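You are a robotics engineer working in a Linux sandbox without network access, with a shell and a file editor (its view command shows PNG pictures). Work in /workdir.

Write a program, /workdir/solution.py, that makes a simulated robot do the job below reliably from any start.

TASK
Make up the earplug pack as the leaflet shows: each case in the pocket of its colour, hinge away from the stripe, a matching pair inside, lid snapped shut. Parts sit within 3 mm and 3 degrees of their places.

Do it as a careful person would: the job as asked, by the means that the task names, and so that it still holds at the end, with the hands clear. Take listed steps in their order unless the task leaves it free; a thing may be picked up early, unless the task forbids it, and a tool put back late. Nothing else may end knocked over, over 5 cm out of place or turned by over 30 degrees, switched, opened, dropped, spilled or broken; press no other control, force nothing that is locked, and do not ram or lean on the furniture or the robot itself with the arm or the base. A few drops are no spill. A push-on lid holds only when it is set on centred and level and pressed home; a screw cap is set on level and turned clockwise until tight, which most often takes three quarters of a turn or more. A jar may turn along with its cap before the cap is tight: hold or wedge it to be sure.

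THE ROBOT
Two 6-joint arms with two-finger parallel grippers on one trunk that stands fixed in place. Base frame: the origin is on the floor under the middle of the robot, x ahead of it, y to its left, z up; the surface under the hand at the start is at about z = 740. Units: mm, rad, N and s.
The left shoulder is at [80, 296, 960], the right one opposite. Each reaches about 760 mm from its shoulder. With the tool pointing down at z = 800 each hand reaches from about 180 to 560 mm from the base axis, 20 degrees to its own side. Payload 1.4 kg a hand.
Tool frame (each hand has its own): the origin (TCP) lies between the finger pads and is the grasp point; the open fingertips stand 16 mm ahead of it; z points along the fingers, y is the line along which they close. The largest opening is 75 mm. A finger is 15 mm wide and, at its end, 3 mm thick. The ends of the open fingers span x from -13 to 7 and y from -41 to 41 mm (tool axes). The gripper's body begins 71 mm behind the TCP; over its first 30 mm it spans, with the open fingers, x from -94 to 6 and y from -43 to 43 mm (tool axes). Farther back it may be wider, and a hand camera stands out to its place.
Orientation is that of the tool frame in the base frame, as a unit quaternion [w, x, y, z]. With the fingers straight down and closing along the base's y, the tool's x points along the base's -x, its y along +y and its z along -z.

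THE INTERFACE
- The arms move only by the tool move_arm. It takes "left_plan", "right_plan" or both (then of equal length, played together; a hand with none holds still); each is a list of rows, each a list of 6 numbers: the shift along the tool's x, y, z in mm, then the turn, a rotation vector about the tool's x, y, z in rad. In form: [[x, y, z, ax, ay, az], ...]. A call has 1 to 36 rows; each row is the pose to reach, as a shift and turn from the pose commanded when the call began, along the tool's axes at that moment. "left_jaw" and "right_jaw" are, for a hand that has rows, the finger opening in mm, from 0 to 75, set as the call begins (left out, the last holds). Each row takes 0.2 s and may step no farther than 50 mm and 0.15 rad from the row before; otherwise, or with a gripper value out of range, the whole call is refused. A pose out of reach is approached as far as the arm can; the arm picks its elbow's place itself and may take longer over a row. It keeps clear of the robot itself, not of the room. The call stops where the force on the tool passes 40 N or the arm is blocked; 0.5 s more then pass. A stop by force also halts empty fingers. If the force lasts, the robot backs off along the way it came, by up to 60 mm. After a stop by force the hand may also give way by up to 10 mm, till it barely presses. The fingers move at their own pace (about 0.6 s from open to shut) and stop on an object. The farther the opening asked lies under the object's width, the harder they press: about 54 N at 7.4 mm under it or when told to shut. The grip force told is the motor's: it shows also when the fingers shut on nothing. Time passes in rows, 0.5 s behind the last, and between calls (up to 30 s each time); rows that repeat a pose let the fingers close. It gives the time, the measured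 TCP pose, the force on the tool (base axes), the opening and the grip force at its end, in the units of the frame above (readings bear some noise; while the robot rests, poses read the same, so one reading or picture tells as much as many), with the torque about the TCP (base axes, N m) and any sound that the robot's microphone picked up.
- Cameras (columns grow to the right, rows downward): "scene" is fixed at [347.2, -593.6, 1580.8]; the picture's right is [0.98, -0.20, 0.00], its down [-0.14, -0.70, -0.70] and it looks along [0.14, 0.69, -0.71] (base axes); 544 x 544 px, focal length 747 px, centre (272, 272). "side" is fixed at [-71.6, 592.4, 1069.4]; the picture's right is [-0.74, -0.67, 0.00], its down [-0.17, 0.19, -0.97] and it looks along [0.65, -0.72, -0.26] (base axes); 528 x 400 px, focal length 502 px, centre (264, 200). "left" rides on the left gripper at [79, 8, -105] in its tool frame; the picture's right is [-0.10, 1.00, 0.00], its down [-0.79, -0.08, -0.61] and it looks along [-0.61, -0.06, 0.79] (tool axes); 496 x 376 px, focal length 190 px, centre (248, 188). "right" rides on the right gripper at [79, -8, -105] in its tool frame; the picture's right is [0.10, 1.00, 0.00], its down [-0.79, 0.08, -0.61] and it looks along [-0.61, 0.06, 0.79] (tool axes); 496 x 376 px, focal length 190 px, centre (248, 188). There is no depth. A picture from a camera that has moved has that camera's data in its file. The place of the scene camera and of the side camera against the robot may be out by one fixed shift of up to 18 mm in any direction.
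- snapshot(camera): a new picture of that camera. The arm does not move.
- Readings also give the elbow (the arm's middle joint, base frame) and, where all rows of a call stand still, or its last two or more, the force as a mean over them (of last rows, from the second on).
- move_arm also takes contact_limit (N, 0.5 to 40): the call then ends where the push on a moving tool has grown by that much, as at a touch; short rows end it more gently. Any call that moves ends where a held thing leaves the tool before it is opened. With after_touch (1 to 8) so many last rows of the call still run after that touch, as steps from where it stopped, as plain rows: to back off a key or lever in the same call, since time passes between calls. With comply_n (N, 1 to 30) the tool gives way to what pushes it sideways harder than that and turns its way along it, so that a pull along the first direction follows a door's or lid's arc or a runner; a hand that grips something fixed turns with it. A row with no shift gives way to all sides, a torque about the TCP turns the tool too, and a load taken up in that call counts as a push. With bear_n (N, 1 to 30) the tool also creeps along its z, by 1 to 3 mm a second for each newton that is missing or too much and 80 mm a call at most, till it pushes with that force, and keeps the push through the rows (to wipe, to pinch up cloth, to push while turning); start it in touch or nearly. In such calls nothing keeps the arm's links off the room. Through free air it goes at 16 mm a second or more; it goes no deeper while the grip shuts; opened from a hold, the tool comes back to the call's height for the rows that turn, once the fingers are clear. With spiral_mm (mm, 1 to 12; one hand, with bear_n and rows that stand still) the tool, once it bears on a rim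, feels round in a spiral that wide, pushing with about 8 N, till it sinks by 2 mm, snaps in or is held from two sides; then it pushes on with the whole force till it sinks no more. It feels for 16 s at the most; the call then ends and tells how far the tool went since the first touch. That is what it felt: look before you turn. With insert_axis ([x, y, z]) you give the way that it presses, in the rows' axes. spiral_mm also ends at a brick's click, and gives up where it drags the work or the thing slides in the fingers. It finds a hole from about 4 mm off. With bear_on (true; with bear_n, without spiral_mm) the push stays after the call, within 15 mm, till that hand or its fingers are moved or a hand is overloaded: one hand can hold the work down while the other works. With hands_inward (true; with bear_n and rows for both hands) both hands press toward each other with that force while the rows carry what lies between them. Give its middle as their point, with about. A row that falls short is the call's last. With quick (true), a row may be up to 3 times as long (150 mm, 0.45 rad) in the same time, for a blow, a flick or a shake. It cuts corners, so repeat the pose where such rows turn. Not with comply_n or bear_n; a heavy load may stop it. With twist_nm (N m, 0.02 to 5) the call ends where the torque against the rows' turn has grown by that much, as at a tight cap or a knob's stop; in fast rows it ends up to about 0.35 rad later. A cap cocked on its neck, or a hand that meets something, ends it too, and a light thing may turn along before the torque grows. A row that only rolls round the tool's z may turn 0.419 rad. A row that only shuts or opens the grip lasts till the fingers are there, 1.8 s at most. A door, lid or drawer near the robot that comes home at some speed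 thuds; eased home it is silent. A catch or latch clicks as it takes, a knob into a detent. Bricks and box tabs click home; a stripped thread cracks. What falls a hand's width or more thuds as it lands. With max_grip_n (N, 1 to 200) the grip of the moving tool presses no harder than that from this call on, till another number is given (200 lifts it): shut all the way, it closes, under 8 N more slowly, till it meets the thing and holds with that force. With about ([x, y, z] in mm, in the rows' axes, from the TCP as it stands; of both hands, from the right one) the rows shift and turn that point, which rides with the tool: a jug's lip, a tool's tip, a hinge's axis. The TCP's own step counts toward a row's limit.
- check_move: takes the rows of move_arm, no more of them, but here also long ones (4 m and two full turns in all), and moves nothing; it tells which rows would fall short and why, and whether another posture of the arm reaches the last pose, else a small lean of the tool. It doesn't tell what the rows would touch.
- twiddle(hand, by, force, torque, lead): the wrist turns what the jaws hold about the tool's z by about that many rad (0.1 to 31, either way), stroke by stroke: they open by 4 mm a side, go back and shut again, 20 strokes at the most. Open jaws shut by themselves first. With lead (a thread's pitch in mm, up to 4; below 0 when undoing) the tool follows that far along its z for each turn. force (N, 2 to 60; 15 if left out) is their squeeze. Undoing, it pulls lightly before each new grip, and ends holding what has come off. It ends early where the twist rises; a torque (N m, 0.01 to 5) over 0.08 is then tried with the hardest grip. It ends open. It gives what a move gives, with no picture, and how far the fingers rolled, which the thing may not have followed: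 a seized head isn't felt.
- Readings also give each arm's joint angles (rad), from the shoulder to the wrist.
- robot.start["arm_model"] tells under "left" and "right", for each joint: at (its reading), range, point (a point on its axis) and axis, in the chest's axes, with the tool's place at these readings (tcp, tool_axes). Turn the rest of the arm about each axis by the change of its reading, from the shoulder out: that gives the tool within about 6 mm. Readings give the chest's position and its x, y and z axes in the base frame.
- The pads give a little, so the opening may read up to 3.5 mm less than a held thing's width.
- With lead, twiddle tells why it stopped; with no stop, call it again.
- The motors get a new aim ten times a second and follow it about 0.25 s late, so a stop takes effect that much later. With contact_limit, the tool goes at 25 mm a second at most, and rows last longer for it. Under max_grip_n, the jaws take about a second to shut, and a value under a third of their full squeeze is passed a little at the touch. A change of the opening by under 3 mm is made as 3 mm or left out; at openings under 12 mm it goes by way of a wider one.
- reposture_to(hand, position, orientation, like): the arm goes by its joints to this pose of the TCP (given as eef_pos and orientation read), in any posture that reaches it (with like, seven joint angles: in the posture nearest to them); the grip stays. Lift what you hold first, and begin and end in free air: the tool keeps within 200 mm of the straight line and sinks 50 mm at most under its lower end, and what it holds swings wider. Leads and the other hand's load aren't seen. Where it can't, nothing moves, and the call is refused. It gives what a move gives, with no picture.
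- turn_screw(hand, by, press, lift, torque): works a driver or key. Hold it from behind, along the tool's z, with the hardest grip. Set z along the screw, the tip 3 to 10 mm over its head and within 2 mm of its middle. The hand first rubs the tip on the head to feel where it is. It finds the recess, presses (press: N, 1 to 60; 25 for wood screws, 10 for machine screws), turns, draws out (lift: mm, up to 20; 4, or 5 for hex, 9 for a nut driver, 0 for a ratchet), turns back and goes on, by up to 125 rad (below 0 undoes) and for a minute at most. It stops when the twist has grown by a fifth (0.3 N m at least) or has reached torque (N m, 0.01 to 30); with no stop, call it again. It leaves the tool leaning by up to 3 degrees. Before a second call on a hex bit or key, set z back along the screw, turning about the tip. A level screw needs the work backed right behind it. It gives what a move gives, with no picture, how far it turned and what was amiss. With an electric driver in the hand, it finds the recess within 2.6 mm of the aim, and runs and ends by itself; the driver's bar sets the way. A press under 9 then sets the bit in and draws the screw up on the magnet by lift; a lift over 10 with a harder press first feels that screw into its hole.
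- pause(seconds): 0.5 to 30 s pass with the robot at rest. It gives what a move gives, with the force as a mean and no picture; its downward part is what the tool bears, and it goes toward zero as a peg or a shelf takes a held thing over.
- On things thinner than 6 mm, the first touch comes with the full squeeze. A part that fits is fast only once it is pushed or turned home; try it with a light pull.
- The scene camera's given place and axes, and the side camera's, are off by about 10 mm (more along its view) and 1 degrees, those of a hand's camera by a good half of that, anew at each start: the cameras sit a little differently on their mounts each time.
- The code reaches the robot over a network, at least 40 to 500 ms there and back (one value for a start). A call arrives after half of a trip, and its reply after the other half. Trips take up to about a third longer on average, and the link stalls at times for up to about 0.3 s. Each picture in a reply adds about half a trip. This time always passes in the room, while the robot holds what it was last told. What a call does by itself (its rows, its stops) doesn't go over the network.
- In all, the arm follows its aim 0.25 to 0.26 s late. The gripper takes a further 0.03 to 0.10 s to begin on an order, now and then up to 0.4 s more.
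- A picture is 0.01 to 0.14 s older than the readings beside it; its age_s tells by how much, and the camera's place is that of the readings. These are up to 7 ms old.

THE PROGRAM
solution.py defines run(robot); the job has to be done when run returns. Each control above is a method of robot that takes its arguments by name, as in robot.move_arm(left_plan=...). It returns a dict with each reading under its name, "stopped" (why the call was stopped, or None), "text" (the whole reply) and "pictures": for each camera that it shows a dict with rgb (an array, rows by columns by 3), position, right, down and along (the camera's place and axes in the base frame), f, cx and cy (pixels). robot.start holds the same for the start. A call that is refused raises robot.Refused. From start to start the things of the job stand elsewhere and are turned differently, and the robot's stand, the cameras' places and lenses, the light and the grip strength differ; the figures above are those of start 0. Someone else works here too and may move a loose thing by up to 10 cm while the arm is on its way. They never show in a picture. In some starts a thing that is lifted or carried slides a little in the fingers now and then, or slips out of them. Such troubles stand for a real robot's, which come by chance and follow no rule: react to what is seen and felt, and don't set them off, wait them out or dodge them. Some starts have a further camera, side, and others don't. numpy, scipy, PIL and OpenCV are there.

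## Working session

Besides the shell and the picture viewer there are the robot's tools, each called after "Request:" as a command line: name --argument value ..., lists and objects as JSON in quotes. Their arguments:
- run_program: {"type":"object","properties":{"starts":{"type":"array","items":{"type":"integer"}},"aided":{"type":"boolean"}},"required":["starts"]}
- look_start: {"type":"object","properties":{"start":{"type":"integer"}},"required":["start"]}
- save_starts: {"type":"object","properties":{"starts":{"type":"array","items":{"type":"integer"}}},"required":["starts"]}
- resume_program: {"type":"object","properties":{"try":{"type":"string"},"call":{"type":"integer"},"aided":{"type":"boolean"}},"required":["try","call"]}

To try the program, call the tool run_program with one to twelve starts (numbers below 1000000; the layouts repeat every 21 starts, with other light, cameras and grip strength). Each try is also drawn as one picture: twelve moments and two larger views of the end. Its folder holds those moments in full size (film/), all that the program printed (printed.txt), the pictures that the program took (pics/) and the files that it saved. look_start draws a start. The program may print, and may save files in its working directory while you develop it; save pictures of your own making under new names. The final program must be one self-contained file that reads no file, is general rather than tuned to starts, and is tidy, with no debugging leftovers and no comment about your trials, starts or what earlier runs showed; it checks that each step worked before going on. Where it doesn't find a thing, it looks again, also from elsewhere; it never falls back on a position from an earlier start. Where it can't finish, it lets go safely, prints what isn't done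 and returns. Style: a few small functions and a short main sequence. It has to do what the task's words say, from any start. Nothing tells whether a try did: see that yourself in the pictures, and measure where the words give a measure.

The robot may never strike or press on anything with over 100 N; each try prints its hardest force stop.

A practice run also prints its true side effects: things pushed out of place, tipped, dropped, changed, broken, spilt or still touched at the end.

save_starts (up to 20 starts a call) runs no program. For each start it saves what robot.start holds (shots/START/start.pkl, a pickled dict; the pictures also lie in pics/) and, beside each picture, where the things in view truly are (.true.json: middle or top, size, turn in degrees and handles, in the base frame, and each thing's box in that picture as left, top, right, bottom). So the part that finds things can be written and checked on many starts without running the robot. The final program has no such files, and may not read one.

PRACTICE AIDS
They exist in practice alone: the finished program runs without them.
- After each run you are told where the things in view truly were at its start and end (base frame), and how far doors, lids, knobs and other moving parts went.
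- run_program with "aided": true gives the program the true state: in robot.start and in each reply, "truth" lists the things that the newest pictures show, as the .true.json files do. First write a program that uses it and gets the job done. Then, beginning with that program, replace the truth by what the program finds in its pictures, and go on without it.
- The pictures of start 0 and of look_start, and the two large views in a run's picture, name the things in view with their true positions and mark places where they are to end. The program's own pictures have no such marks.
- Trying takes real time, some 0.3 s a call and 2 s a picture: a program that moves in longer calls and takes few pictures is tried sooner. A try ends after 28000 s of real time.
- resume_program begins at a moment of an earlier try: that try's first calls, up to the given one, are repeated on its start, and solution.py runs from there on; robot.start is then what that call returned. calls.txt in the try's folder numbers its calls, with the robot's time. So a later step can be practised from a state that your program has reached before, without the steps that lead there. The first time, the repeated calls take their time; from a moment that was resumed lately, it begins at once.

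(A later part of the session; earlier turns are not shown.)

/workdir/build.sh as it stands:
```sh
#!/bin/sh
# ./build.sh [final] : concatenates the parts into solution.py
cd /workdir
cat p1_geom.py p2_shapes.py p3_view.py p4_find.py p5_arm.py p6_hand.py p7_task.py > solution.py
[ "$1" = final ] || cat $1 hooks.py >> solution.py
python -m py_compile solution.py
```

```bash
cd /workdir && cp old/v12/solution.py solution.py && V=1 python t86.py 060 | sort -k3,3 -s | cut -c1-150
```

```text
1154 2 A 9,-8 8,-8 8,-9 8,-9 8,-9 7,-9 7,-8 7,-9
1155 1 A 8,-8 8,-9 7,-9 7,-9 7,-9 7,-9 7,-9 7,-9
1156 0 A 8,-4 8,-4 8,-4 8,-4 *7,-5 3,-9 3,-9 2,-9
1157 3 A 8,-8 *7,-9 *7,-4 7,-10 7,-9 8,-9 *7,-10 7,-5
1158 2 A 9,-3 9,-4 9,-4 9,-4 9,-4 8,-5 8,-5 8,-5
1159 1 A 7,-9 7,-9 *7,-9 7,-5 7,-5 7,-4 6,-5 7,-5
1160 0 A 7,-5 *7,-5 7,-9 7,-9 6,-9 6,-10 6,-10 6,-10
1161 3 A 6,-5 7,-5 7,-5 7,-5 7,-5 7,-5 7,-5 7,-5
1162 2 A 9,-8 *10,-7 4,-8 *4,-8 10,-8 9,-8 9,-8 8,-8
1163 1 A 8,-9 7,-10 7,-9 7,-9 7,-9 7,-9 7,-9 8,-9
1164 0 A 7,-9 7,-10 7,-9 7,-9 6,-10 6,-9 6,-10 6,-9
1165 3 A *8,-4 8,-9 8,-9 *7,-9 *7,-4 7,-9 7,-9 7,-9
1154 0 D *7,-4 6,-10 7,-9 6,-10 6,-10 6,-10 6,-10 5,-10
1155 3 D *7,-4 6,-10 6,-10 7,-9 *6,-9 7,-5 *7,-5 2,-10
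1156 2 D *6,-5 6,-10 6,-10 6,-10 7,-9 5,-10 6,-9 6,-9
1157 1 D 7,-4 7,-4 *7,-5 *7,-9 7,-5 7,-5 *6,-5 6,-10
1158 0 D 7,-4 7,-4 7,-4 7,-5 6,-5 7,-4 7,-4 *6,-5
1159 3 D *8,-4 8,-9 *8,-10 8,-4 8,-4 9,-4 9,-4 8,-4
1160 2 D 7,-10 6,-10 7,-9 6,-9 6,-9 5,-9 5,-10 5,-10
1161 1 D *7,-4 7,-9 7,-10 6,-9 6,-10 6,-10 6,-10 6,-10
1162 0 D *7,-4 7,-9 7,-10 7,-9 7,-9 7,-9 6,-10 7,-9
1163 3 D 7,-9 7,-9 8,-9 7,-9 7,-9 7,-9 7,-9 7,-9
1164 2 D *7,-5 7,-10 *6,-10 6,-5 7,-5 7,-5 7,-5 6,-6
1165 1 D 7,-5 7,-4 6,-5 *7,-5 6,-10 6,-9 6,-9 6,-9
1154 3 E 6,-9 6,-10 6,-10 5,-10 5,-10 5,-9 5,-10 5,-10
1155 2 E 9,-5 9,-5 9,-5 10,-4 10,-5 10,-5 10,-5 10,-5
1156 1 E 8,-3 8,-3 8,-3 7,-4 8,-3 7,-4 7,-4 7,-4
1157 0 E *7,-4 7,-9 7,-9 *8,-9 8,-4 *8,-4 8,-9 8,-9
1158 3 E 7,-5 7,-4 7,-4 7,-5 *7,-5 7,-10 6,-10 *7,-9
1159 2 E 6,-5 6,-5 7,-5 *6,-6 6,-9 6,-9 5,-10 5,-10
1160 1 E 7,-9 7,-9 7,-9 7,-9 7,-9 7,-9 *7,-9 7,-6
1161 0 E 7,-4 7,-4 8,-4 7,-4 7,-4 *7,-4 7,-9 7,-9
1162 3 E 7,-4 7,-4 7,-4 7,-4 7,-4 7,-4 7,-4 7,-4
1163 2 E *7,-4 6,-10 7,-9 6,-10 6,-10 6,-10 5,-10 5,-10
1164 1 E 7,-5 7,-4 7,-4 7,-5 7,-5 6,-5 *7,-4 7,-9
1165 0 E 7,-5 7,-5 *7,-5 7,-10 7,-10 *7,-10 7,-6 7,-6
1154 1 S 8,-4 8,-4 *8,-4 7,-9 *8,-8 8,-4 7,-5 7,-5
1155 0 S 7,-4 7,-4 7,-4 7,-5 7,-4 7,-4 7,-4 7,-4
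1156 3 S 7,-4 8,-4 8,-4 7,-4 *7,-4 7,-9 7,-9 7,-9
1157 2 S 6,-5 6,-6 6,-7 6,-7 6,-7 6,-7 6,-7 6,-6
1158 1 S 8,-5 7,-6 7,-6 7,-6 8,-6 7,-7 8,-6 8,-6
1159 0 S 7,-5 7,-4 *7,-4 7,-9 7,-10 7,-9 7,-10 7,-9
1160 3 S 7,-9 6,-10 6,-10 5,-10 5,-10 5,-10 5,-10 5,-10
1161 2 S 7,-4 7,-4 7,-4 *7,-4 7,-9 7,-9 8,-9 7,-9
1162 1 S 7,-9 5,-10 6,-9 5,-10 6,-9 5,-10 5,-9 5,-9
1163 0 S 7,-5 7,-5 7,-5 7,-5 *7,-5 7,-10 6,-10 6,-10
1164 3 S 8,-3 8,-4 8,-4 8,-4 8,-4 8,-4 8,-4 8,-4
1165 2 S 7,-4 *7,-4 7,-9 7,-9 7,-9 7,-9 6,-9 6,-9
('A', 'after') at risk 2/14 first 1/3 others 3/34 dyaw 0.11±0.65 missed 
('A', 'before') at risk 4/16 first 1/5 others 2/32 dyaw 0.47±0.64 missed 0
('D', 'after') at risk 2/14 first 0/3 others 1/34 dyaw 0.06±0.52 missed 
('D', 'before') at risk 10/21 first 7/10 others 3/27 dyaw 0.39±1.12 missed 0
('E', 'after') at risk 2/19 first 0/7 others 4/29 dyaw 0.19±0.79 missed 
('E', 'before') at risk 5/25 first 2/9 others 1/23 dyaw 0.36±0.65 missed 6
('S', 'after') at risk 2/19 first 1/8 others 0/29 dyaw 0.49±0.61 missed 
('S', 'before') at risk 4/23 first 0/9 others 1/25 dyaw 0.32±0.69 missed 11
```

```bash
cd /workdir && ./build.sh final && md5sum solution.py old/v12/solution.py && grep -n "open(\|pickle\|truth\|import " solution.py
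```

```text
fa9fec8ade7ea6832c54ed858e7c44a8  solution.py
fa9fec8ade7ea6832c54ed858e7c44a8  old/v12/solution.py
2:from contextlib import suppress
3:from copy import copy
4:from dataclasses import dataclass, replace
5:from itertools import product
7:import cv2
8:import numpy as np
9:from scipy.spatial.transform import Rotation
```

Request:
run_program --starts '[2025,2026,2027,2028,2029,2030,2031,2032,2033,2034,2035,2036]'

```text
start 2025: the program ran to its end; ended at 880 s after 559 calls; force stops 0; side effects: none; picture: runs/061_start2025/film.png
truly, at the start (base frame, mm): tinted case middle [535.0, 195.0, 756.0], turned -90.0 degrees; silicone plug middle [438.0, -78.0, 766.0], turned -90.0 degrees; silicone plug middle [438.0, 186.0, 766.0], turned -90.0 degrees; tinted case middle [535.0, -205.0, 756.0], turned -90.0 degrees; silicone plug middle [438.0, 90.0, 766.0], turned -90.0 degrees; silicone plug middle [438.0, -174.0, 766.0], turned -90.0 degrees; tinted case middle [535.0, 265.0, 756.0], turned -90.0 degrees; silicone plug middle [438.0, 138.0, 766.0], turned -90.0 degrees; silicone plug middle [438.0, -30.0, 766.0], turned -90.0 degrees; tinted case middle [535.0, -135.0, 756.0], turned -90.0 degrees; silicone plug middle [438.0, -126.0, 766.0], turned -90.0 degrees; silicone plug middle [438.0, 234.0, 766.0], turned -90.0 degrees; earplug board middle [510.0, 30.0, 751.0], turned -90.0 degrees; red case lid middle [571.0, 195.0, 767.0], turned to 146.3 degrees (shut 0.0, open 170.0); pack tray middle [540.0, 30.0, 755.0], turned -90.0 degrees; green case lid middle [571.0, 265.0, 767.0], turned to 146.3 degrees (shut 0.0, open 170.0)
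truly, at the end (base frame, mm): tinted case middle [544.0, 112.0, 760.0], turned -90.0 degrees; silicone plug middle [543.0, 103.0, 763.0], turned -90.0 degrees; silicone plug middle [542.0, 118.0, 763.0], turned -89.0 degrees; tinted case middle [545.0, 58.0, 760.0], turned -90.0 degrees; silicone plug middle [544.0, 64.0, 763.0], turned -89.0 degrees; silicone plug middle [544.0, 52.0, 763.0], turned -91.0 degrees; tinted case middle [544.0, 3.0, 760.0], turned -90.0 degrees; silicone plug middle [544.0, 8.0, 763.0], turned -89.0 degrees; silicone plug middle [543.0, -3.0, 763.0], turned -89.0 degrees; tinted case middle [546.0, -51.0, 760.0], turned -90.0 degrees; silicone plug middle [545.0, -46.0, 763.0], turned -91.0 degrees; silicone plug middle [545.0, -58.0, 763.0], turned 89.0 degrees; red case lid middle [544.0, 112.0, 770.0], turned to -0.0 degrees (shut 0.0, open 170.0); yellow pyjama top middle [479.0, -616.0, 768.0], its own corners (two of the hem, then the upper outer ends) [[417.0, -598.0, 742.0], [445.0, -686.0, 742.0], [476.0, -713.0, 741.0], [436.0, -533.0, 741.0]], the middle of its top edge [579.0, -639.0, 754.0], 20% lying open; yellow case lid middle [544.0, 58.0, 770.0], turned to -0.0 degrees (shut 0.0, open 170.0); earplug board middle [510.0, 30.0, 751.0], turned -90.0 degrees
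truly, parts that move: red case lid turns from 0 (shut) to 170 (open) degrees: 146.3 at the start, -0 to 147.2 on the way, -0 at the end; green case lid turns from 0 (shut) to 170 (open) degrees: 146.3 at the start, -0 to 147.4 on the way, -0 at the end; yellow case lid turns from 0 (shut) to 170 (open) degrees: 146.3 at the start, -0 to 147.3 on the way, -0 at the end; blue case lid turns from 0 (shut) to 170 (open) degrees: 146.3 at the start, -0 to 147.4 on the way, -0 at the end
The red case is done.
The yellow case is done.
The green case is done.
The blue case is done.

start 2026: the program ran to its end; ended at 849 s after 545 calls; force stops 0; side effects: none; picture: runs/061_start2026/film.png
truly, at the start (base frame, mm): tinted case middle [535.0, 145.0, 756.0], turned -90.0 degrees; silicone plug middle [438.0, -128.0, 766.0], turned -90.0 degrees; silicone plug middle [438.0, 136.0, 766.0], turned -90.0 degrees; tinted case middle [535.0, -255.0, 756.0], turned -90.0 degrees; silicone plug middle [438.0, 40.0, 766.0], turned -90.0 degrees; silicone plug middle [438.0, -224.0, 766.0], turned -90.0 degrees; tinted case middle [535.0, 215.0, 756.0], turned -90.0 degrees; silicone plug middle [438.0, 88.0, 766.0], turned -90.0 degrees; silicone plug middle [438.0, -80.0, 766.0], turned -90.0 degrees; tinted case middle [535.0, -185.0, 756.0], turned -90.0 degrees; silicone plug middle [438.0, -176.0, 766.0], turned -90.0 degrees; silicone plug middle [438.0, 184.0, 766.0], turned -90.0 degrees; red case lid middle [571.0, 145.0, 767.0], turned to 146.3 degrees (shut 0.0, open 170.0); earplug board middle [510.0, -20.0, 751.0], turned -90.0 degrees; green case lid middle [571.0, 215.0, 767.0], turned to 146.3 degrees (shut 0.0, open 170.0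); pack tray middle [540.0, -20.0, 755.0], turned -90.0 degrees
truly, at the end (base frame, mm): tinted case middle [544.0, 62.0, 760.0], turned -90.0 degrees; silicone plug middle [544.0, 54.0, 763.0], turned -89.0 degrees; silicone plug middle [542.0, 67.0, 763.0], turned -89.0 degrees; tinted case middle [544.0, 6.0, 760.0], turned -90.0 degrees; silicone plug middle [544.0, 12.0, 763.0], turned -91.0 degrees; silicone plug middle [544.0, 0.0, 763.0], turned -89.0 degrees; tinted case middle [545.0, -48.0, 760.0], turned -90.0 degrees; silicone plug middle [545.0, -42.0, 763.0], turned -92.0 degrees; silicone plug middle [544.0, -55.0, 763.0], turned -88.0 degrees; tinted case middle [545.0, -102.0, 760.0], turned -90.0 degrees; silicone plug middle [544.0, -108.0, 763.0], turned -91.0 degrees; silicone plug middle [546.0, -96.0, 763.0], turned -91.0 degrees; blue case lid middle [545.0, -102.0, 770.0], turned to -0.0 degrees (shut 0.0, open 170.0); red case lid middle [544.0, 62.0, 770.0], turned to -0.0 degrees (shut 0.0, open 170.0); green case lid middle [545.0, -48.0, 770.0], turned to -0.0 degrees (shut 0.0, open 170.0); earplug board middle [510.0, -20.0, 751.0], turned -90.0 degrees
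truly, parts that move: red case lid turns from 0 (shut) to 170 (open) degrees: 146.3 at the start, -0 to 147.1 on the way, -0 at the end; green case lid turns from 0 (shut) to 170 (open) degrees: 146.3 at the start, -0 to 147.3 on the way, -0 at the end; yellow case lid turns from 0 (shut) to 170 (open) degrees: 146.3 at the start, -0 to 147.2 on the way, -0 at the end; blue case lid turns from 0 (shut) to 170 (open) degrees: 146.3 at the start, -0 to 147.3 on the way, -0 at the end
The red case is done.
The yellow case is done.
The green case is done.
The blue case is done.

start 2027: the program ran to its end; ended at 786 s after 502 calls; force stops 0; side effects: none; picture: runs/061_start2027/film.png
truly, at the start (base frame, mm): tinted case middle [535.0, 195.0, 756.0], turned -90.0 degrees; silicone plug middle [438.0, -78.0, 766.0], turned -90.0 degrees; silicone plug middle [438.0, 186.0, 766.0], turned -90.0 degrees; tinted case middle [535.0, -205.0, 756.0], turned -90.0 degrees; silicone plug middle [438.0, 90.0, 766.0], turned -90.0 degrees; silicone plug middle [438.0, -174.0, 766.0], turned -90.0 degrees; tinted case middle [535.0, 265.0, 756.0], turned -90.0 degrees; silicone plug middle [438.0, 138.0, 766.0], turned -90.0 degrees; silicone plug middle [438.0, -30.0, 766.0], turned -90.0 degrees; tinted case middle [535.0, -135.0, 756.0], turned -90.0 degrees; silicone plug middle [438.0, -126.0, 766.0], turned -90.0 degrees; silicone plug middle [438.0, 234.0, 766.0], turned -90.0 degrees; yellow pyjama top middle [479.0, -615.0, 769.0], its own corners (two of the hem, then the upper outer ends) [[417.0, -598.0, 742.0], [445.0, -686.0, 742.0], [476.0, -713.0, 741.0], [436.0, -533.0, 741.0]], the middle of its top edge [579.0, -637.0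, 753.0], 21% lying open; green case lid middle [571.0, 265.0, 767.0], turned to 146.3 degrees (shut 0.0, open 170.0)
truly, at the end (base frame, mm): tinted case middle [544.0, 113.0, 760.0], turned -90.0 degrees; silicone plug middle [543.0, 107.0, 763.0], turned -91.0 degrees; silicone plug middle [544.0, 119.0, 763.0], turned -91.0 degrees; tinted case middle [545.0, 57.0, 760.0], turned -90.0 degrees; silicone plug middle [544.0, 63.0, 763.0], turned -91.0 degrees; silicone plug middle [543.0, 52.0, 763.0], turned -91.0 degrees; tinted case middle [543.0, 3.0, 760.0], turned -90.0 degrees; silicone plug middle [544.0, 8.0, 763.0], turned -90.0 degrees; silicone plug middle [543.0, -4.0, 763.0], turned -87.0 degrees; tinted case middle [545.0, -51.0, 760.0], turned -90.0 degrees; silicone plug middle [543.0, -58.0, 763.0], turned -88.0 degrees; silicone plug middle [545.0, -45.0, 763.0], turned -88.0 degrees; red case lid middle [544.0, 113.0, 770.0], turned to -0.0 degrees (shut 0.0, open 170.0); yellow pyjama top middle [479.0, -615.0, 769.0], its own corners (two of the hem, then the upper outer ends) [[417.0, -598.0, 742.0], [445.0, -686.0, 742.0], [476.0, -713.0, 741.0], [436.0, -533.0, 741.0]], the middle of its top edge [579.0, -637.0, 753.0], 21% lying open; blue case lid middle [545.0, -51.0, 770.0], turned to -0.0 degrees (shut 0.0, open 170.0); yellow case lid middle [545.0, 57.0, 770.0], turned to -0.0 degrees (shut 0.0, open 170.0)
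truly, parts that move: green case lid turns from 0 (shut) to 170 (open) degrees: 146.3 at the start, -0 to 147.4 on the way, -0 at the end; yellow case lid turns from 0 (shut) to 170 (open) degrees: 146.3 at the start, -0 to 147.4 on the way, -0 at the end; blue case lid turns from 0 (shut) to 170 (open) degrees: 146.3 at the start, -0 to 147.5 on the way, -0 at the end; red case lid turns from 0 (shut) to 170 (open) degrees: 146.3 at the start, -0 to 147.6 on the way, -0 at the end
The red case is done.
The yellow case is done.
The green case is done.
The blue case is done.

start 2028: the program ran to its end; ended at 934 s after 532 calls; force stops 0; side effects: none; picture: runs/061_start2028/film.png
truly, at the start (base frame, mm): tinted case middle [535.0, 195.0, 756.0], turned -90.0 degrees; silicone plug middle [438.0, -78.0, 766.0], turned -90.0 degrees; silicone plug middle [438.0, 186.0, 766.0], turned -90.0 degrees; tinted case middle [535.0, -205.0, 756.0], turned -90.0 degrees; silicone plug middle [438.0, 90.0, 766.0], turned -90.0 degrees; silicone plug middle [438.0, -174.0, 766.0], turned -90.0 degrees; tinted case middle [535.0, 265.0, 756.0], turned -90.0 degrees; silicone plug middle [438.0, 138.0, 766.0], turned -90.0 degrees; silicone plug middle [438.0, -30.0, 766.0], turned -90.0 degrees; tinted case middle [535.0, -135.0, 756.0], turned -90.0 degrees; silicone plug middle [438.0, -126.0, 766.0], turned -90.0 degrees; silicone plug middle [438.0, 234.0, 766.0], turned -90.0 degrees; red case lid middle [571.0, 195.0, 767.0], turned to 146.3 degrees (shut 0.0, open 170.0); green case lid middle [571.0, 265.0, 767.0], turned to 146.3 degrees (shut 0.0, open 170.0); earplug board middle [510.0, 30.0, 751.0], turned -90.0 degrees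; pack tray middle [540.0, 30.0, 755.0], turned -90.0 degrees
truly, at the end (base frame, mm): tinted case middle [544.0, 113.0, 760.0], turned -90.0 degrees; silicone plug middle [543.0, 103.0, 763.0], turned -90.0 degrees; silicone plug middle [543.0, 119.0, 763.0], turned -90.0 degrees; tinted case middle [544.0, 58.0, 760.0], turned -90.0 degrees; silicone plug middle [544.0, 62.0, 763.0], turned -92.0 degrees; silicone plug middle [545.0, 51.0, 763.0], turned -93.0 degrees; tinted case middle [543.0, 3.0, 760.0], turned -90.0 degrees; silicone plug middle [543.0, 10.0, 763.0], turned -94.0 degrees; silicone plug middle [541.0, -2.0, 763.0], turned -89.0 degrees; tinted case middle [545.0, -52.0, 760.0], turned -90.0 degrees; silicone plug middle [544.0, -58.0, 763.0], turned -90.0 degrees; silicone plug middle [544.0, -46.0, 763.0], turned -90.0 degrees; red case lid middle [543.0, 113.0, 770.0], turned to -0.0 degrees (shut 0.0, open 170.0); yellow pyjama top middle [480.0, -616.0, 768.0], its own corners (two of the hem, then the upper outer ends) [[417.0, -598.0, 742.0], [446.0, -685.0, 742.0], [476.0, -712.0, 741.0], [436.0, -534.0, 741.0]], the middle of its top edge [580.0, -637.0, 742.0], 20% lying open; yellow case lid middle [544.0, 58.0, 770.0], turned to -0.0 degrees (shut 0.0, open 170.0); blue case lid middle [544.0, -52.0, 770.0], turned to -0.0 degrees (shut 0.0, open 170.0)
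truly, parts that move: red case lid turns from 0 (shut) to 170 (open) degrees: 146.3 at the start, -0 to 147.1 on the way, -0 at the end; green case lid turns from 0 (shut) to 170 (open) degrees: 146.3 at the start, -0 to 147.4 on the way, -0 at the end; yellow case lid turns from 0 (shut) to 170 (open) degrees: 146.3 at the start, -0 to 147.1 on the way, -0 at the end; blue case lid turns from 0 (shut) to 170 (open) degrees: 146.3 at the start, -0 to 147.4 on the way, -0 at the end
The red case is done.
The yellow case is done.
The green case is done.
The blue case is done.

start 2029: the program ran to its end; ended at 900 s after 493 calls; force stops 0; side effects: none; picture: runs/061_start2029/film.png
truly, at the start (base frame, mm): tinted case middle [535.0, 195.0, 756.0], turned -90.0 degrees; silicone plug middle [438.0, -78.0, 766.0], turned -90.0 degrees; silicone plug middle [438.0, 186.0, 766.0], turned -90.0 degrees; tinted case middle [535.0, -205.0, 756.0], turned -90.0 degrees; silicone plug middle [438.0, 90.0, 766.0], turned -90.0 degrees; silicone plug middle [438.0, -174.0, 766.0], turned -90.0 degrees; tinted case middle [535.0, 265.0, 756.0], turned -90.0 degrees; silicone plug middle [438.0, 138.0, 766.0], turned -90.0 degrees; silicone plug middle [438.0, -30.0, 766.0], turned -90.0 degrees; tinted case middle [535.0, -135.0, 756.0], turned -90.0 degrees; silicone plug middle [438.0, -126.0, 766.0], turned -90.0 degrees; silicone plug middle [438.0, 234.0, 766.0], turned -90.0 degrees; yellow pyjama top middle [480.0, -616.0, 768.0], its own corners (two of the hem, then the upper outer ends) [[417.0, -598.0, 742.0], [446.0, -685.0, 742.0], [476.0, -712.0, 741.0], [436.0, -533.0, 741.0]], the middle of its top edge [580.0, -636.0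, 742.0], 20% lying open; earplug board middle [510.0, 30.0, 751.0], turned -90.0 degrees; red case lid middle [571.0, 195.0, 767.0], turned to 146.3 degrees (shut 0.0, open 170.0); pack tray middle [540.0, 30.0, 755.0], turned -90.0 degrees
truly, at the end (base frame, mm): tinted case middle [545.0, 112.0, 760.0], turned -90.0 degrees; silicone plug middle [544.0, 106.0, 763.0], turned -87.0 degrees; silicone plug middle [546.0, 118.0, 763.0], turned -89.0 degrees; tinted case middle [545.0, 58.0, 760.0], turned -90.0 degrees; silicone plug middle [544.0, 62.0, 763.0], turned -90.0 degrees; silicone plug middle [545.0, 51.0, 763.0], turned -90.0 degrees; tinted case middle [543.0, 2.0, 760.0], turned -90.0 degrees; silicone plug middle [545.0, 8.0, 763.0], turned -90.0 degrees; silicone plug middle [543.0, -4.0, 763.0], turned -87.0 degrees; tinted case middle [544.0, -51.0, 760.0], turned -90.0 degrees; silicone plug middle [544.0, -58.0, 763.0], turned -87.0 degrees; silicone plug middle [545.0, -45.0, 763.0], turned -89.0 degrees; red case lid middle [545.0, 112.0, 770.0], turned to -0.0 degrees (shut 0.0, open 170.0); yellow pyjama top middle [480.0, -616.0, 768.0], its own corners (two of the hem, then the upper outer ends) [[417.0, -598.0, 742.0], [446.0, -685.0, 742.0], [476.0, -712.0, 741.0], [436.0, -533.0, 741.0]], the middle of its top edge [580.0, -636.0, 742.0], 20% lying open; yellow case lid middle [545.0, 58.0, 770.0], turned to -0.0 degrees (shut 0.0, open 170.0); earplug board middle [510.0, 30.0, 751.0], turned -90.0 degrees
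truly, parts that move: red case lid turns from 0 (shut) to 170 (open) degrees: 146.3 at the start, -0 to 147.2 on the way, -0 at the end; yellow case lid turns from 0 (shut) to 170 (open) degrees: 146.3 at the start, -0 to 147.2 on the way, -0 at the end; blue case lid turns from 0 (shut) to 170 (open) degrees: 146.3 at the start, -0 to 147.5 on the way, -0 at the end; green case lid turns from 0 (shut) to 170 (open) degrees: 146.3 at the start, -0 to 147.4 on the way, -0 at the end
The red case is done.
The yellow case is done.
The green case is done.
The blue case is done.

start 2030: the program ran to its end; ended at 994 s after 495 calls; force stops 0; side effects: none; picture: runs/061_start2030/film.png
truly, at the start (base frame, mm): tinted case middle [535.0, 195.0, 756.0], turned -90.0 degrees; silicone plug middle [438.0, -78.0, 766.0], turned -90.0 degrees; silicone plug middle [438.0, 186.0, 766.0], turned -90.0 degrees; tinted case middle [535.0, -205.0, 756.0], turned -90.0 degrees; silicone plug middle [438.0, 90.0, 766.0], turned -90.0 degrees; silicone plug middle [438.0, -174.0, 766.0], turned -90.0 degrees; tinted case middle [535.0, 265.0, 756.0], turned -90.0 degrees; silicone plug middle [438.0, 138.0, 766.0], turned -90.0 degrees; silicone plug middle [438.0, -30.0, 766.0], turned -90.0 degrees; tinted case middle [535.0, -135.0, 756.0], turned -90.0 degrees; silicone plug middle [438.0, -126.0, 766.0], turned -90.0 degrees; silicone plug middle [438.0, 234.0, 766.0], turned -90.0 degrees; blue case lid middle [571.0, -135.0, 767.0], turned to 146.3 degrees (shut 0.0, open 170.0); yellow case lid middle [571.0, -205.0, 767.0], turned to 146.3 degrees (shut 0.0, open 170.0); earplug board middle [510.0, 30.0, 751.0], turned -90.0 degrees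; pack tray middle [540.0, 30.0, 755.0], turned -90.0 degrees
truly, at the end (base frame, mm): tinted case middle [545.0, 113.0, 760.0], turned -90.0 degrees; silicone plug middle [544.0, 107.0, 763.0], turned -91.0 degrees; silicone plug middle [544.0, 118.0, 763.0], turned -91.0 degrees; tinted case middle [544.0, 59.0, 760.0], turned -90.0 degrees; silicone plug middle [545.0, 65.0, 763.0], turned -95.0 degrees; silicone plug middle [543.0, 52.0, 763.0], turned -91.0 degrees; tinted case middle [544.0, 4.0, 760.0], turned -90.0 degrees; silicone plug middle [545.0, 10.0, 763.0], turned -90.0 degrees; silicone plug middle [543.0, -2.0, 763.0], turned -90.0 degrees; tinted case middle [544.0, -51.0, 760.0], turned -90.0 degrees; silicone plug middle [544.0, -56.0, 763.0], turned -91.0 degrees; silicone plug middle [543.0, -45.0, 763.0], turned -90.0 degrees; red case lid middle [545.0, 113.0, 770.0], turned to -0.0 degrees (shut 0.0, open 170.0); yellow pyjama top middle [480.0, -616.0, 768.0], its own corners (two of the hem, then the upper outer ends) [[417.0, -598.0, 742.0], [446.0, -685.0, 742.0], [476.0, -712.0, 741.0], [436.0, -533.0, 741.0]], the middle of its top edge [580.0, -636.0, 742.0], 20% lying open; yellow case lid middle [543.0, 59.0, 770.0], turned to -0.0 degrees (shut 0.0, open 170.0); blue case lid middle [544.0, -51.0, 770.0], turned to -0.0 degrees (shut 0.0, open 170.0)
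truly, parts that move: blue case lid turns from 0 (shut) to 170 (open) degrees: 146.3 at the start, -0 to 147.5 on the way, -0 at the end; yellow case lid turns from 0 (shut) to 170 (open) degrees: 146.3 at the start, -0 to 147.3 on the way, -0 at the end; green case lid turns from 0 (shut) to 170 (open) degrees: 146.3 at the start, -0 to 147.4 on the way, -0 at the end; red case lid turns from 0 (shut) to 170 (open) degrees: 146.3 at the start, -0 to 147.2 on the way, -0 at the end
The red case is done.
The yellow case is done.
The green case is done.
The blue case is done.

start 2031: the program ran to its end; ended at 819 s after 518 calls; force stops 0; side effects: none; picture: runs/061_start2031/film.png
truly, at the start (base frame, mm): tinted case middle [535.0, 245.0, 756.0], turned -90.0 degrees; silicone plug middle [438.0, -28.0, 766.0], turned -90.0 degrees; silicone plug middle [438.0, 236.0, 766.0], turned -90.0 degrees; tinted case middle [535.0, -155.0, 756.0], turned -90.0 degrees; silicone plug middle [438.0, 140.0, 766.0], turned -90.0 degrees; silicone plug middle [438.0, -124.0, 766.0], turned -90.0 degrees; tinted case middle [535.0, 315.0, 756.0], turned -90.0 degrees; silicone plug middle [438.0, 188.0, 766.0], turned -90.0 degrees; silicone plug middle [438.0, 20.0, 766.0], turned -90.0 degrees; tinted case middle [535.0, -85.0, 756.0], turned -90.0 degrees; silicone plug middle [438.0, -76.0, 766.0], turned -90.0 degrees; silicone plug middle [438.0, 284.0, 766.0], turned -90.0 degrees; yellow pyjama top middle [480.0, -566.0, 768.0], its own corners (two of the hem, then the upper outer ends) [[417.0, -548.0, 742.0], [446.0, -635.0, 742.0], [476.0, -662.0, 741.0], [436.0, -484.0, 741.0]], the middle of its top edge [580.0, -587.0,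 742.0], 20% lying open; red case lid middle [571.0, 245.0, 767.0], turned to 146.3 degrees (shut 0.0, open 170.0); green case lid middle [571.0, 315.0, 767.0], turned to 146.3 degrees (shut 0.0, open 170.0); earplug board middle [510.0, 80.0, 751.0], turned -90.0 degrees
truly, at the end (base frame, mm): tinted case middle [545.0, 161.0, 760.0], turned -90.0 degrees; silicone plug middle [545.0, 155.0, 763.0], turned -91.0 degrees; silicone plug middle [546.0, 167.0, 763.0], turned -91.0 degrees; tinted case middle [545.0, 106.0, 760.0], turned -90.0 degrees; silicone plug middle [543.0, 112.0, 763.0], turned -91.0 degrees; silicone plug middle [545.0, 99.0, 763.0], turned -89.0 degrees; tinted case middle [545.0, 51.0, 760.0], turned -90.0 degrees; silicone plug middle [545.0, 57.0, 763.0], turned -89.0 degrees; silicone plug middle [543.0, 42.0, 763.0], turned -90.0 degrees; tinted case middle [543.0, -3.0, 760.0], turned -89.0 degrees; silicone plug middle [542.0, -12.0, 763.0], turned -90.0 degrees; silicone plug middle [544.0, 3.0, 763.0], turned -91.0 degrees; red case lid middle [545.0, 161.0, 770.0], turned to -0.0 degrees (shut 0.0, open 170.0); yellow pyjama top middle [480.0, -566.0, 768.0], its own corners (two of the hem, then the upper outer ends) [[417.0, -548.0, 742.0], [446.0, -635.0, 742.0], [476.0, -662.0, 741.0], [436.0, -484.0, 741.0]], the middle of its top edge [580.0, -587.0, 742.0], 20% lying open; yellow case lid middle [545.0, 106.0, 770.0], turned to -0.0 degrees (shut 0.0, open 170.0); earplug board middle [510.0, 80.0, 751.0], turned -90.0 degrees
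truly, parts that move: red case lid turns from 0 (shut) to 170 (open) degrees: 146.3 at the start, -0 to 147.3 on the way, -0 at the end; green case lid turns from 0 (shut) to 170 (open) degrees: 146.3 at the start, -0 to 147.6 on the way, -0 at the end; yellow case lid turns from 0 (shut) to 170 (open) degrees: 146.3 at the start, -0 to 147.5 on the way, -0 at the end; blue case lid turns from 0 (shut) to 170 (open) degrees: 146.3 at the start, -0 to 147.7 on the way, -0 at the end
The red case is done.
The yellow case is done.
The green case is done.
The blue case is done.

start 2032: the program ran to its end; ended at 856 s after 511 calls; force stops 0; side effects: none; picture: runs/061_start2032/film.png
truly, at the start (base frame, mm): tinted case middle [535.0, 195.0, 756.0], turned -90.0 degrees; silicone plug middle [438.0, -78.0, 766.0], turned -90.0 degrees; silicone plug middle [438.0, 186.0, 766.0], turned -90.0 degrees; tinted case middle [535.0, -205.0, 756.0], turned -90.0 degrees; silicone plug middle [438.0, 90.0, 766.0], turned -90.0 degrees; silicone plug middle [438.0, -174.0, 766.0], turned -90.0 degrees; tinted case middle [535.0, 265.0, 756.0], turned -90.0 degrees; silicone plug middle [438.0, 138.0, 766.0], turned -90.0 degrees; silicone plug middle [438.0, -30.0, 766.0], turned -90.0 degrees; tinted case middle [535.0, -135.0, 756.0], turned -90.0 degrees; silicone plug middle [438.0, -126.0, 766.0], turned -90.0 degrees; silicone plug middle [438.0, 234.0, 766.0], turned -90.0 degrees; blue case lid middle [571.0, -135.0, 767.0], turned to 146.3 degrees (shut 0.0, open 170.0); earplug board middle [510.0, 30.0, 751.0], turned -90.0 degrees; yellow case lid middle [571.0, -205.0, 767.0], turned to 146.3 degrees (shut 0.0, open 170.0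); pack tray middle [540.0, 30.0, 755.0], turned -90.0 degrees
truly, at the end (base frame, mm): tinted case middle [545.0, 113.0, 760.0], turned -90.0 degrees; silicone plug middle [545.0, 106.0, 763.0], turned -91.0 degrees; silicone plug middle [545.0, 117.0, 763.0], turned -94.0 degrees; tinted case middle [545.0, 57.0, 760.0], turned -90.0 degrees; silicone plug middle [545.0, 62.0, 763.0], turned -91.0 degrees; silicone plug middle [545.0, 51.0, 763.0], turned -91.0 degrees; tinted case middle [543.0, 3.0, 760.0], turned -90.0 degrees; silicone plug middle [545.0, 8.0, 763.0], turned -91.0 degrees; silicone plug middle [543.0, -4.0, 763.0], turned -91.0 degrees; tinted case middle [545.0, -51.0, 760.0], turned -90.0 degrees; silicone plug middle [545.0, -59.0, 763.0], turned -91.0 degrees; silicone plug middle [546.0, -46.0, 763.0], turned -92.0 degrees; yellow pyjama top middle [480.0, -616.0, 768.0], its own corners (two of the hem, then the upper outer ends) [[417.0, -598.0, 742.0], [446.0, -685.0, 742.0], [476.0, -712.0, 741.0], [436.0, -533.0, 741.0]], the middle of its top edge [580.0, -636.0, 742.0], 20% lying open; red case lid middle [545.0, 113.0, 770.0], turned to -0.0 degrees (shut 0.0, open 170.0); folded pyjama top middle [673.0, -431.0, 782.0], turned 76.0 degrees; folded pyjama top middle [666.0, -428.0, 761.0], turned 75.0 degrees
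truly, parts that move: blue case lid turns from 0 (shut) to 170 (open) degrees: 146.3 at the start, -0 to 147.4 on the way, -0 at the end; yellow case lid turns from 0 (shut) to 170 (open) degrees: 146.3 at the start, -0 to 147.2 on the way, -0 at the end; red case lid turns from 0 (shut) to 170 (open) degrees: 146.3 at the start, -0 to 147.1 on the way, -0 at the end; green case lid turns from 0 (shut) to 170 (open) degrees: 146.3 at the start, -0 to 147.3 on the way, -0 at the end
The red case is done.
The yellow case is done.
The green case is done.
The blue case is done.

start 2033: the program ran to its end; ended at 966 s after 546 calls; force stops 0; side effects: none; picture: runs/061_start2033/film.png
truly, at the start (base frame, mm): tinted case middle [535.0, 195.0, 756.0], turned -90.0 degrees; silicone plug middle [438.0, -78.0, 766.0], turned -90.0 degrees; silicone plug middle [438.0, 186.0, 766.0], turned -90.0 degrees; tinted case middle [535.0, -205.0, 756.0], turned -90.0 degrees; silicone plug middle [438.0, 90.0, 766.0], turned -90.0 degrees; silicone plug middle [438.0, -174.0, 766.0], turned -90.0 degrees; tinted case middle [535.0, 265.0, 756.0], turned -90.0 degrees; silicone plug middle [438.0, 138.0, 766.0], turned -90.0 degrees; silicone plug middle [438.0, -30.0, 766.0], turned -90.0 degrees; tinted case middle [535.0, -135.0, 756.0], turned -90.0 degrees; silicone plug middle [438.0, -126.0, 766.0], turned -90.0 degrees; silicone plug middle [438.0, 234.0, 766.0], turned -90.0 degrees; blue case lid middle [571.0, -135.0, 767.0], turned to 146.3 degrees (shut 0.0, open 170.0); earplug board middle [510.0, 30.0, 751.0], turned -90.0 degrees; yellow case lid middle [571.0, -205.0, 767.0], turned to 146.3 degrees (shut 0.0, open 170.0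); pack tray middle [540.0, 30.0, 755.0], turned -90.0 degrees
truly, at the end (base frame, mm): tinted case middle [544.0, 114.0, 760.0], turned -90.0 degrees; silicone plug middle [544.0, 108.0, 763.0], turned -91.0 degrees; silicone plug middle [544.0, 119.0, 763.0], turned -91.0 degrees; tinted case middle [545.0, 58.0, 760.0], turned -90.0 degrees; silicone plug middle [545.0, 63.0, 763.0], turned -91.0 degrees; silicone plug middle [544.0, 51.0, 763.0], turned -92.0 degrees; tinted case middle [543.0, 3.0, 760.0], turned -90.0 degrees; silicone plug middle [544.0, 7.0, 763.0], turned -90.0 degrees; silicone plug middle [544.0, -4.0, 763.0], turned -90.0 degrees; tinted case middle [543.0, -51.0, 760.0], turned -90.0 degrees; silicone plug middle [543.0, -59.0, 763.0], turned -92.0 degrees; silicone plug middle [543.0, -47.0, 763.0], turned -91.0 degrees; red case lid middle [544.0, 114.0, 770.0], turned to -0.0 degrees (shut 0.0, open 170.0); yellow pyjama top middle [480.0, -616.0, 768.0], its own corners (two of the hem, then the upper outer ends) [[417.0, -598.0, 742.0], [446.0, -686.0, 742.0], [476.0, -713.0, 741.0], [437.0, -532.0, 741.0]], the middle of its top edge [581.0, -636.0, 742.0], 21% lying open; folded pyjama top middle [648.0, -451.0, 782.0], turned 72.0 degrees; folded pyjama top middle [641.0, -450.0, 761.0], turned 70.0 degrees
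truly, parts that move: blue case lid turns from 0 (shut) to 170 (open) degrees: 146.3 at the start, -0 to 147.6 on the way, -0 at the end; yellow case lid turns from 0 (shut) to 170 (open) degrees: 146.3 at the start, -0 to 147.5 on the way, -0 at the end; red case lid turns from 0 (shut) to 170 (open) degrees: 146.3 at the start, -0 to 147.3 on the way, -0 at the end; green case lid turns from 0 (shut) to 170 (open) degrees: 146.3 at the start, -0 to 147.5 on the way, -0 at the end
The red case is done.
The yellow case is done.
The green case is done.
The blue case is done.

start 2034: the program ran to its end; ended at 1254 s after 790 calls; force stops 0; side effects: none; picture: runs/061_start2034/film.png
truly, at the start (base frame, mm): tinted case middle [535.0, 245.0, 756.0], turned -90.0 degrees; silicone plug middle [438.0, -28.0, 766.0], turned -90.0 degrees; silicone plug middle [438.0, 236.0, 766.0], turned -90.0 degrees; tinted case middle [535.0, -155.0, 756.0], turned -90.0 degrees; silicone plug middle [438.0, 140.0, 766.0], turned -90.0 degrees; silicone plug middle [438.0, -124.0, 766.0], turned -90.0 degrees; tinted case middle [535.0, 315.0, 756.0], turned -90.0 degrees; silicone plug middle [438.0, 188.0, 766.0], turned -90.0 degrees; silicone plug middle [438.0, 20.0, 766.0], turned -90.0 degrees; tinted case middle [535.0, -85.0, 756.0], turned -90.0 degrees; silicone plug middle [438.0, -76.0, 766.0], turned -90.0 degrees; silicone plug middle [438.0, 284.0, 766.0], turned -90.0 degrees; red case lid middle [571.0, 245.0, 767.0], turned to 146.3 degrees (shut 0.0, open 170.0); blue case lid middle [571.0, -85.0, 767.0], turned to 146.3 degrees (shut 0.0, open 170.0); earplug board middle [510.0, 80.0, 751.0], turned -90.0 degrees; yellow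 case lid middle [571.0, -155.0, 767.0], turned to 146.3 degrees (shut 0.0, open 170.0)
truly, at the end (base frame, mm): tinted case middle [545.0, 162.0, 760.0], turned -90.0 degrees; silicone plug middle [546.0, 167.0, 763.0], turned -91.0 degrees; silicone plug middle [544.0, 155.0, 763.0], turned -15.0 degrees; tinted case middle [544.0, 107.0, 760.0], turned -90.0 degrees; silicone plug middle [543.0, 111.0, 763.0], turned -91.0 degrees; silicone plug middle [544.0, 100.0, 763.0], turned -91.0 degrees; tinted case middle [544.0, 52.0, 760.0], turned -90.0 degrees; silicone plug middle [544.0, 58.0, 763.0], turned -92.0 degrees; silicone plug middle [543.0, 46.0, 763.0], turned -90.0 degrees; tinted case middle [543.0, -2.0, 760.0], turned -90.0 degrees; silicone plug middle [542.0, -9.0, 763.0], turned -91.0 degrees; silicone plug middle [543.0, 3.0, 763.0], turned -91.0 degrees; red case lid middle [545.0, 162.0, 770.0], turned to -0.0 degrees (shut 0.0, open 170.0); yellow pyjama top middle [479.0, -566.0, 769.0], its own corners (two of the hem, then the upper outer ends) [[417.0, -548.0, 742.0], [446.0, -636.0, 742.0], [476.0, -663.0, 741.0], [436.0, -482.0, 741.0]], the middle of its top edge [580.0, -588.0, 754.0], 20% lying open; yellow case lid middle [544.0, 107.0, 770.0], turned to -0.0 degrees (shut 0.0, open 170.0); earplug board middle [510.0, 80.0, 751.0], turned -90.0 degrees
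truly, parts that move: red case lid turns from 0 (shut) to 170 (open) degrees: 146.3 at the start, -0 to 149 on the way, -0 at the end; blue case lid turns from 0 (shut) to 170 (open) degrees: 146.3 at the start, -0 to 149.1 on the way, -0 at the end; yellow case lid turns from 0 (shut) to 170 (open) degrees: 146.3 at the start, -0 to 149.1 on the way, -0 at the end; green case lid turns from 0 (shut) to 170 (open) degrees: 146.3 at the start, -0 to 149 on the way, -0 at the end
The red case is done.
The yellow case is done.
The green case is done.
The blue case is done.

start 2035: the program ran to its end; ended at 1019 s after 579 calls; force stops 0; side effects: none; picture: runs/061_start2035/film.png
truly, at the start (base frame, mm): tinted case middle [535.0, 195.0, 756.0], turned -90.0 degrees; silicone plug middle [438.0, -78.0, 766.0], turned -90.0 degrees; silicone plug middle [438.0, 186.0, 766.0], turned -90.0 degrees; tinted case middle [535.0, -205.0, 756.0], turned -90.0 degrees; silicone plug middle [438.0, 90.0, 766.0], turned -90.0 degrees; silicone plug middle [438.0, -174.0, 766.0], turned -90.0 degrees; tinted case middle [535.0, 265.0, 756.0], turned -90.0 degrees; silicone plug middle [438.0, 138.0, 766.0], turned -90.0 degrees; silicone plug middle [438.0, -30.0, 766.0], turned -90.0 degrees; tinted case middle [535.0, -135.0, 756.0], turned -90.0 degrees; silicone plug middle [438.0, -126.0, 766.0], turned -90.0 degrees; silicone plug middle [438.0, 234.0, 766.0], turned -90.0 degrees; red case lid middle [571.0, 195.0, 767.0], turned to 146.3 degrees (shut 0.0, open 170.0); green case lid middle [571.0, 265.0, 767.0], turned to 146.3 degrees (shut 0.0, open 170.0); earplug board middle [510.0, 30.0, 751.0], turned -90.0 degrees; yellow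 pyjama top middle [480.0, -616.0, 768.0], its own corners (two of the hem, then the upper outer ends) [[417.0, -598.0, 742.0], [446.0, -685.0, 742.0], [476.0, -712.0, 741.0], [436.0, -534.0, 741.0]], the middle of its top edge [580.0, -637.0, 742.0], 20% lying open
truly, at the end (base frame, mm): tinted case middle [544.0, 112.0, 760.0], turned -90.0 degrees; silicone plug middle [543.0, 106.0, 763.0], turned -90.0 degrees; silicone plug middle [544.0, 118.0, 763.0], turned -90.0 degrees; tinted case middle [544.0, 58.0, 760.0], turned -90.0 degrees; silicone plug middle [544.0, 62.0, 763.0], turned -91.0 degrees; silicone plug middle [545.0, 51.0, 763.0], turned -92.0 degrees; tinted case middle [545.0, 3.0, 760.0], turned -90.0 degrees; silicone plug middle [546.0, 8.0, 763.0], turned -92.0 degrees; silicone plug middle [543.0, -3.0, 763.0], turned -92.0 degrees; tinted case middle [544.0, -51.0, 760.0], turned -90.0 degrees; silicone plug middle [543.0, -59.0, 763.0], turned -91.0 degrees; silicone plug middle [545.0, -47.0, 763.0], turned -91.0 degrees; red case lid middle [544.0, 112.0, 770.0], turned to -0.0 degrees (shut 0.0, open 170.0); blue case lid middle [543.0, -51.0, 770.0], turned to -0.0 degrees (shut 0.0, open 170.0); yellow pyjama top middle [480.0, -616.0, 768.0], its own corners (two of the hem, then the upper outer ends) [[417.0, -598.0, 742.0], [446.0, -685.0, 742.0], [476.0, -712.0, 741.0], [436.0, -534.0, 741.0]], the middle of its top edge [580.0, -637.0, 742.0], 20% lying open; yellow case lid middle [544.0, 58.0, 770.0], turned to -0.0 degrees (shut 0.0, open 170.0)
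truly, parts that move: red case lid turns from 0 (shut) to 170 (open) degrees: 146.3 at the start, -0 to 147.6 on the way, -0 at the end; green case lid turns from 0 (shut) to 170 (open) degrees: 146.3 at the start, -0 to 147.7 on the way, -0 at the end; yellow case lid turns from 0 (shut) to 170 (open) degrees: 146.3 at the start, -0 to 147.7 on the way, -0 at the end; blue case lid turns from 0 (shut) to 170 (open) degrees: 146.3 at the start, -0 to 147.7 on the way, -0 at the end
The red case is done.
The yellow case is done.
The green case is done.
The blue case is done.

start 2036: the program ran to its end; ended at 892 s after 531 calls; force stops 0; side effects: none; picture: runs/061_start2036/film.png
truly, at the start (base frame, mm): tinted case middle [535.0, 195.0, 756.0], turned -90.0 degrees; silicone plug middle [438.0, -78.0, 766.0], turned -90.0 degrees; silicone plug middle [438.0, 186.0, 766.0], turned -90.0 degrees; tinted case middle [535.0, -205.0, 756.0], turned -90.0 degrees; silicone plug middle [438.0, 90.0, 766.0], turned -90.0 degrees; silicone plug middle [438.0, -174.0, 766.0], turned -90.0 degrees; tinted case middle [535.0, 265.0, 756.0], turned -90.0 degrees; silicone plug middle [438.0, 138.0, 766.0], turned -90.0 degrees; silicone plug middle [438.0, -30.0, 766.0], turned -90.0 degrees; tinted case middle [535.0, -135.0, 756.0], turned -90.0 degrees; silicone plug middle [438.0, -126.0, 766.0], turned -90.0 degrees; silicone plug middle [438.0, 234.0, 766.0], turned -90.0 degrees; red case lid middle [571.0, 195.0, 767.0], turned to 146.3 degrees (shut 0.0, open 170.0); green case lid middle [571.0, 265.0, 767.0], turned to 146.3 degrees (shut 0.0, open 170.0); earplug board middle [510.0, 30.0, 751.0], turned -90.0 degrees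; pack tray middle [540.0, 30.0, 755.0], turned -90.0 degrees
truly, at the end (base frame, mm): tinted case middle [545.0, 113.0, 760.0], turned -90.0 degrees; silicone plug middle [545.0, 107.0, 763.0], turned -92.0 degrees; silicone plug middle [547.0, 118.0, 763.0], turned -92.0 degrees; tinted case middle [545.0, 58.0, 760.0], turned -90.0 degrees; silicone plug middle [545.0, 63.0, 763.0], turned -92.0 degrees; silicone plug middle [545.0, 51.0, 763.0], turned -92.0 degrees; tinted case middle [544.0, 4.0, 760.0], turned -90.0 degrees; silicone plug middle [543.0, 10.0, 763.0], turned -90.0 degrees; silicone plug middle [543.0, -1.0, 763.0], turned -90.0 degrees; tinted case middle [545.0, -51.0, 760.0], turned -90.0 degrees; silicone plug middle [544.0, -58.0, 763.0], turned -90.0 degrees; silicone plug middle [545.0, -46.0, 763.0], turned -91.0 degrees; red case lid middle [545.0, 113.0, 770.0], turned to -0.0 degrees (shut 0.0, open 170.0); yellow pyjama top middle [480.0, -616.0, 768.0], its own corners (two of the hem, then the upper outer ends) [[417.0, -598.0, 742.0], [446.0, -685.0, 742.0], [476.0, -712.0, 741.0], [436.0, -533.0, 741.0]], the middle of its top edge [580.0, -636.0, 742.0], 20% lying open; blue case lid middle [545.0, -51.0, 770.0], turned to -0.0 degrees (shut 0.0, open 170.0); yellow case lid middle [545.0, 58.0, 770.0], turned to -0.0 degrees (shut 0.0, open 170.0)
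truly, parts that move: red case lid turns from 0 (shut) to 170 (open) degrees: 146.3 at the start, -0 to 147.2 on the way, -0 at the end; green case lid turns from 0 (shut) to 170 (open) degrees: 146.3 at the start, -0 to 147.3 on the way, -0 at the end; yellow case lid turns from 0 (shut) to 170 (open) degrees: 146.3 at the start, -0 to 147.4 on the way, -0 at the end; blue case lid turns from 0 (shut) to 170 (open) degrees: 146.3 at the start, -0 to 147.4 on the way, -0 at the end
The red case is done.
The yellow case is done.
The green case is done.
The blue case is done.
```

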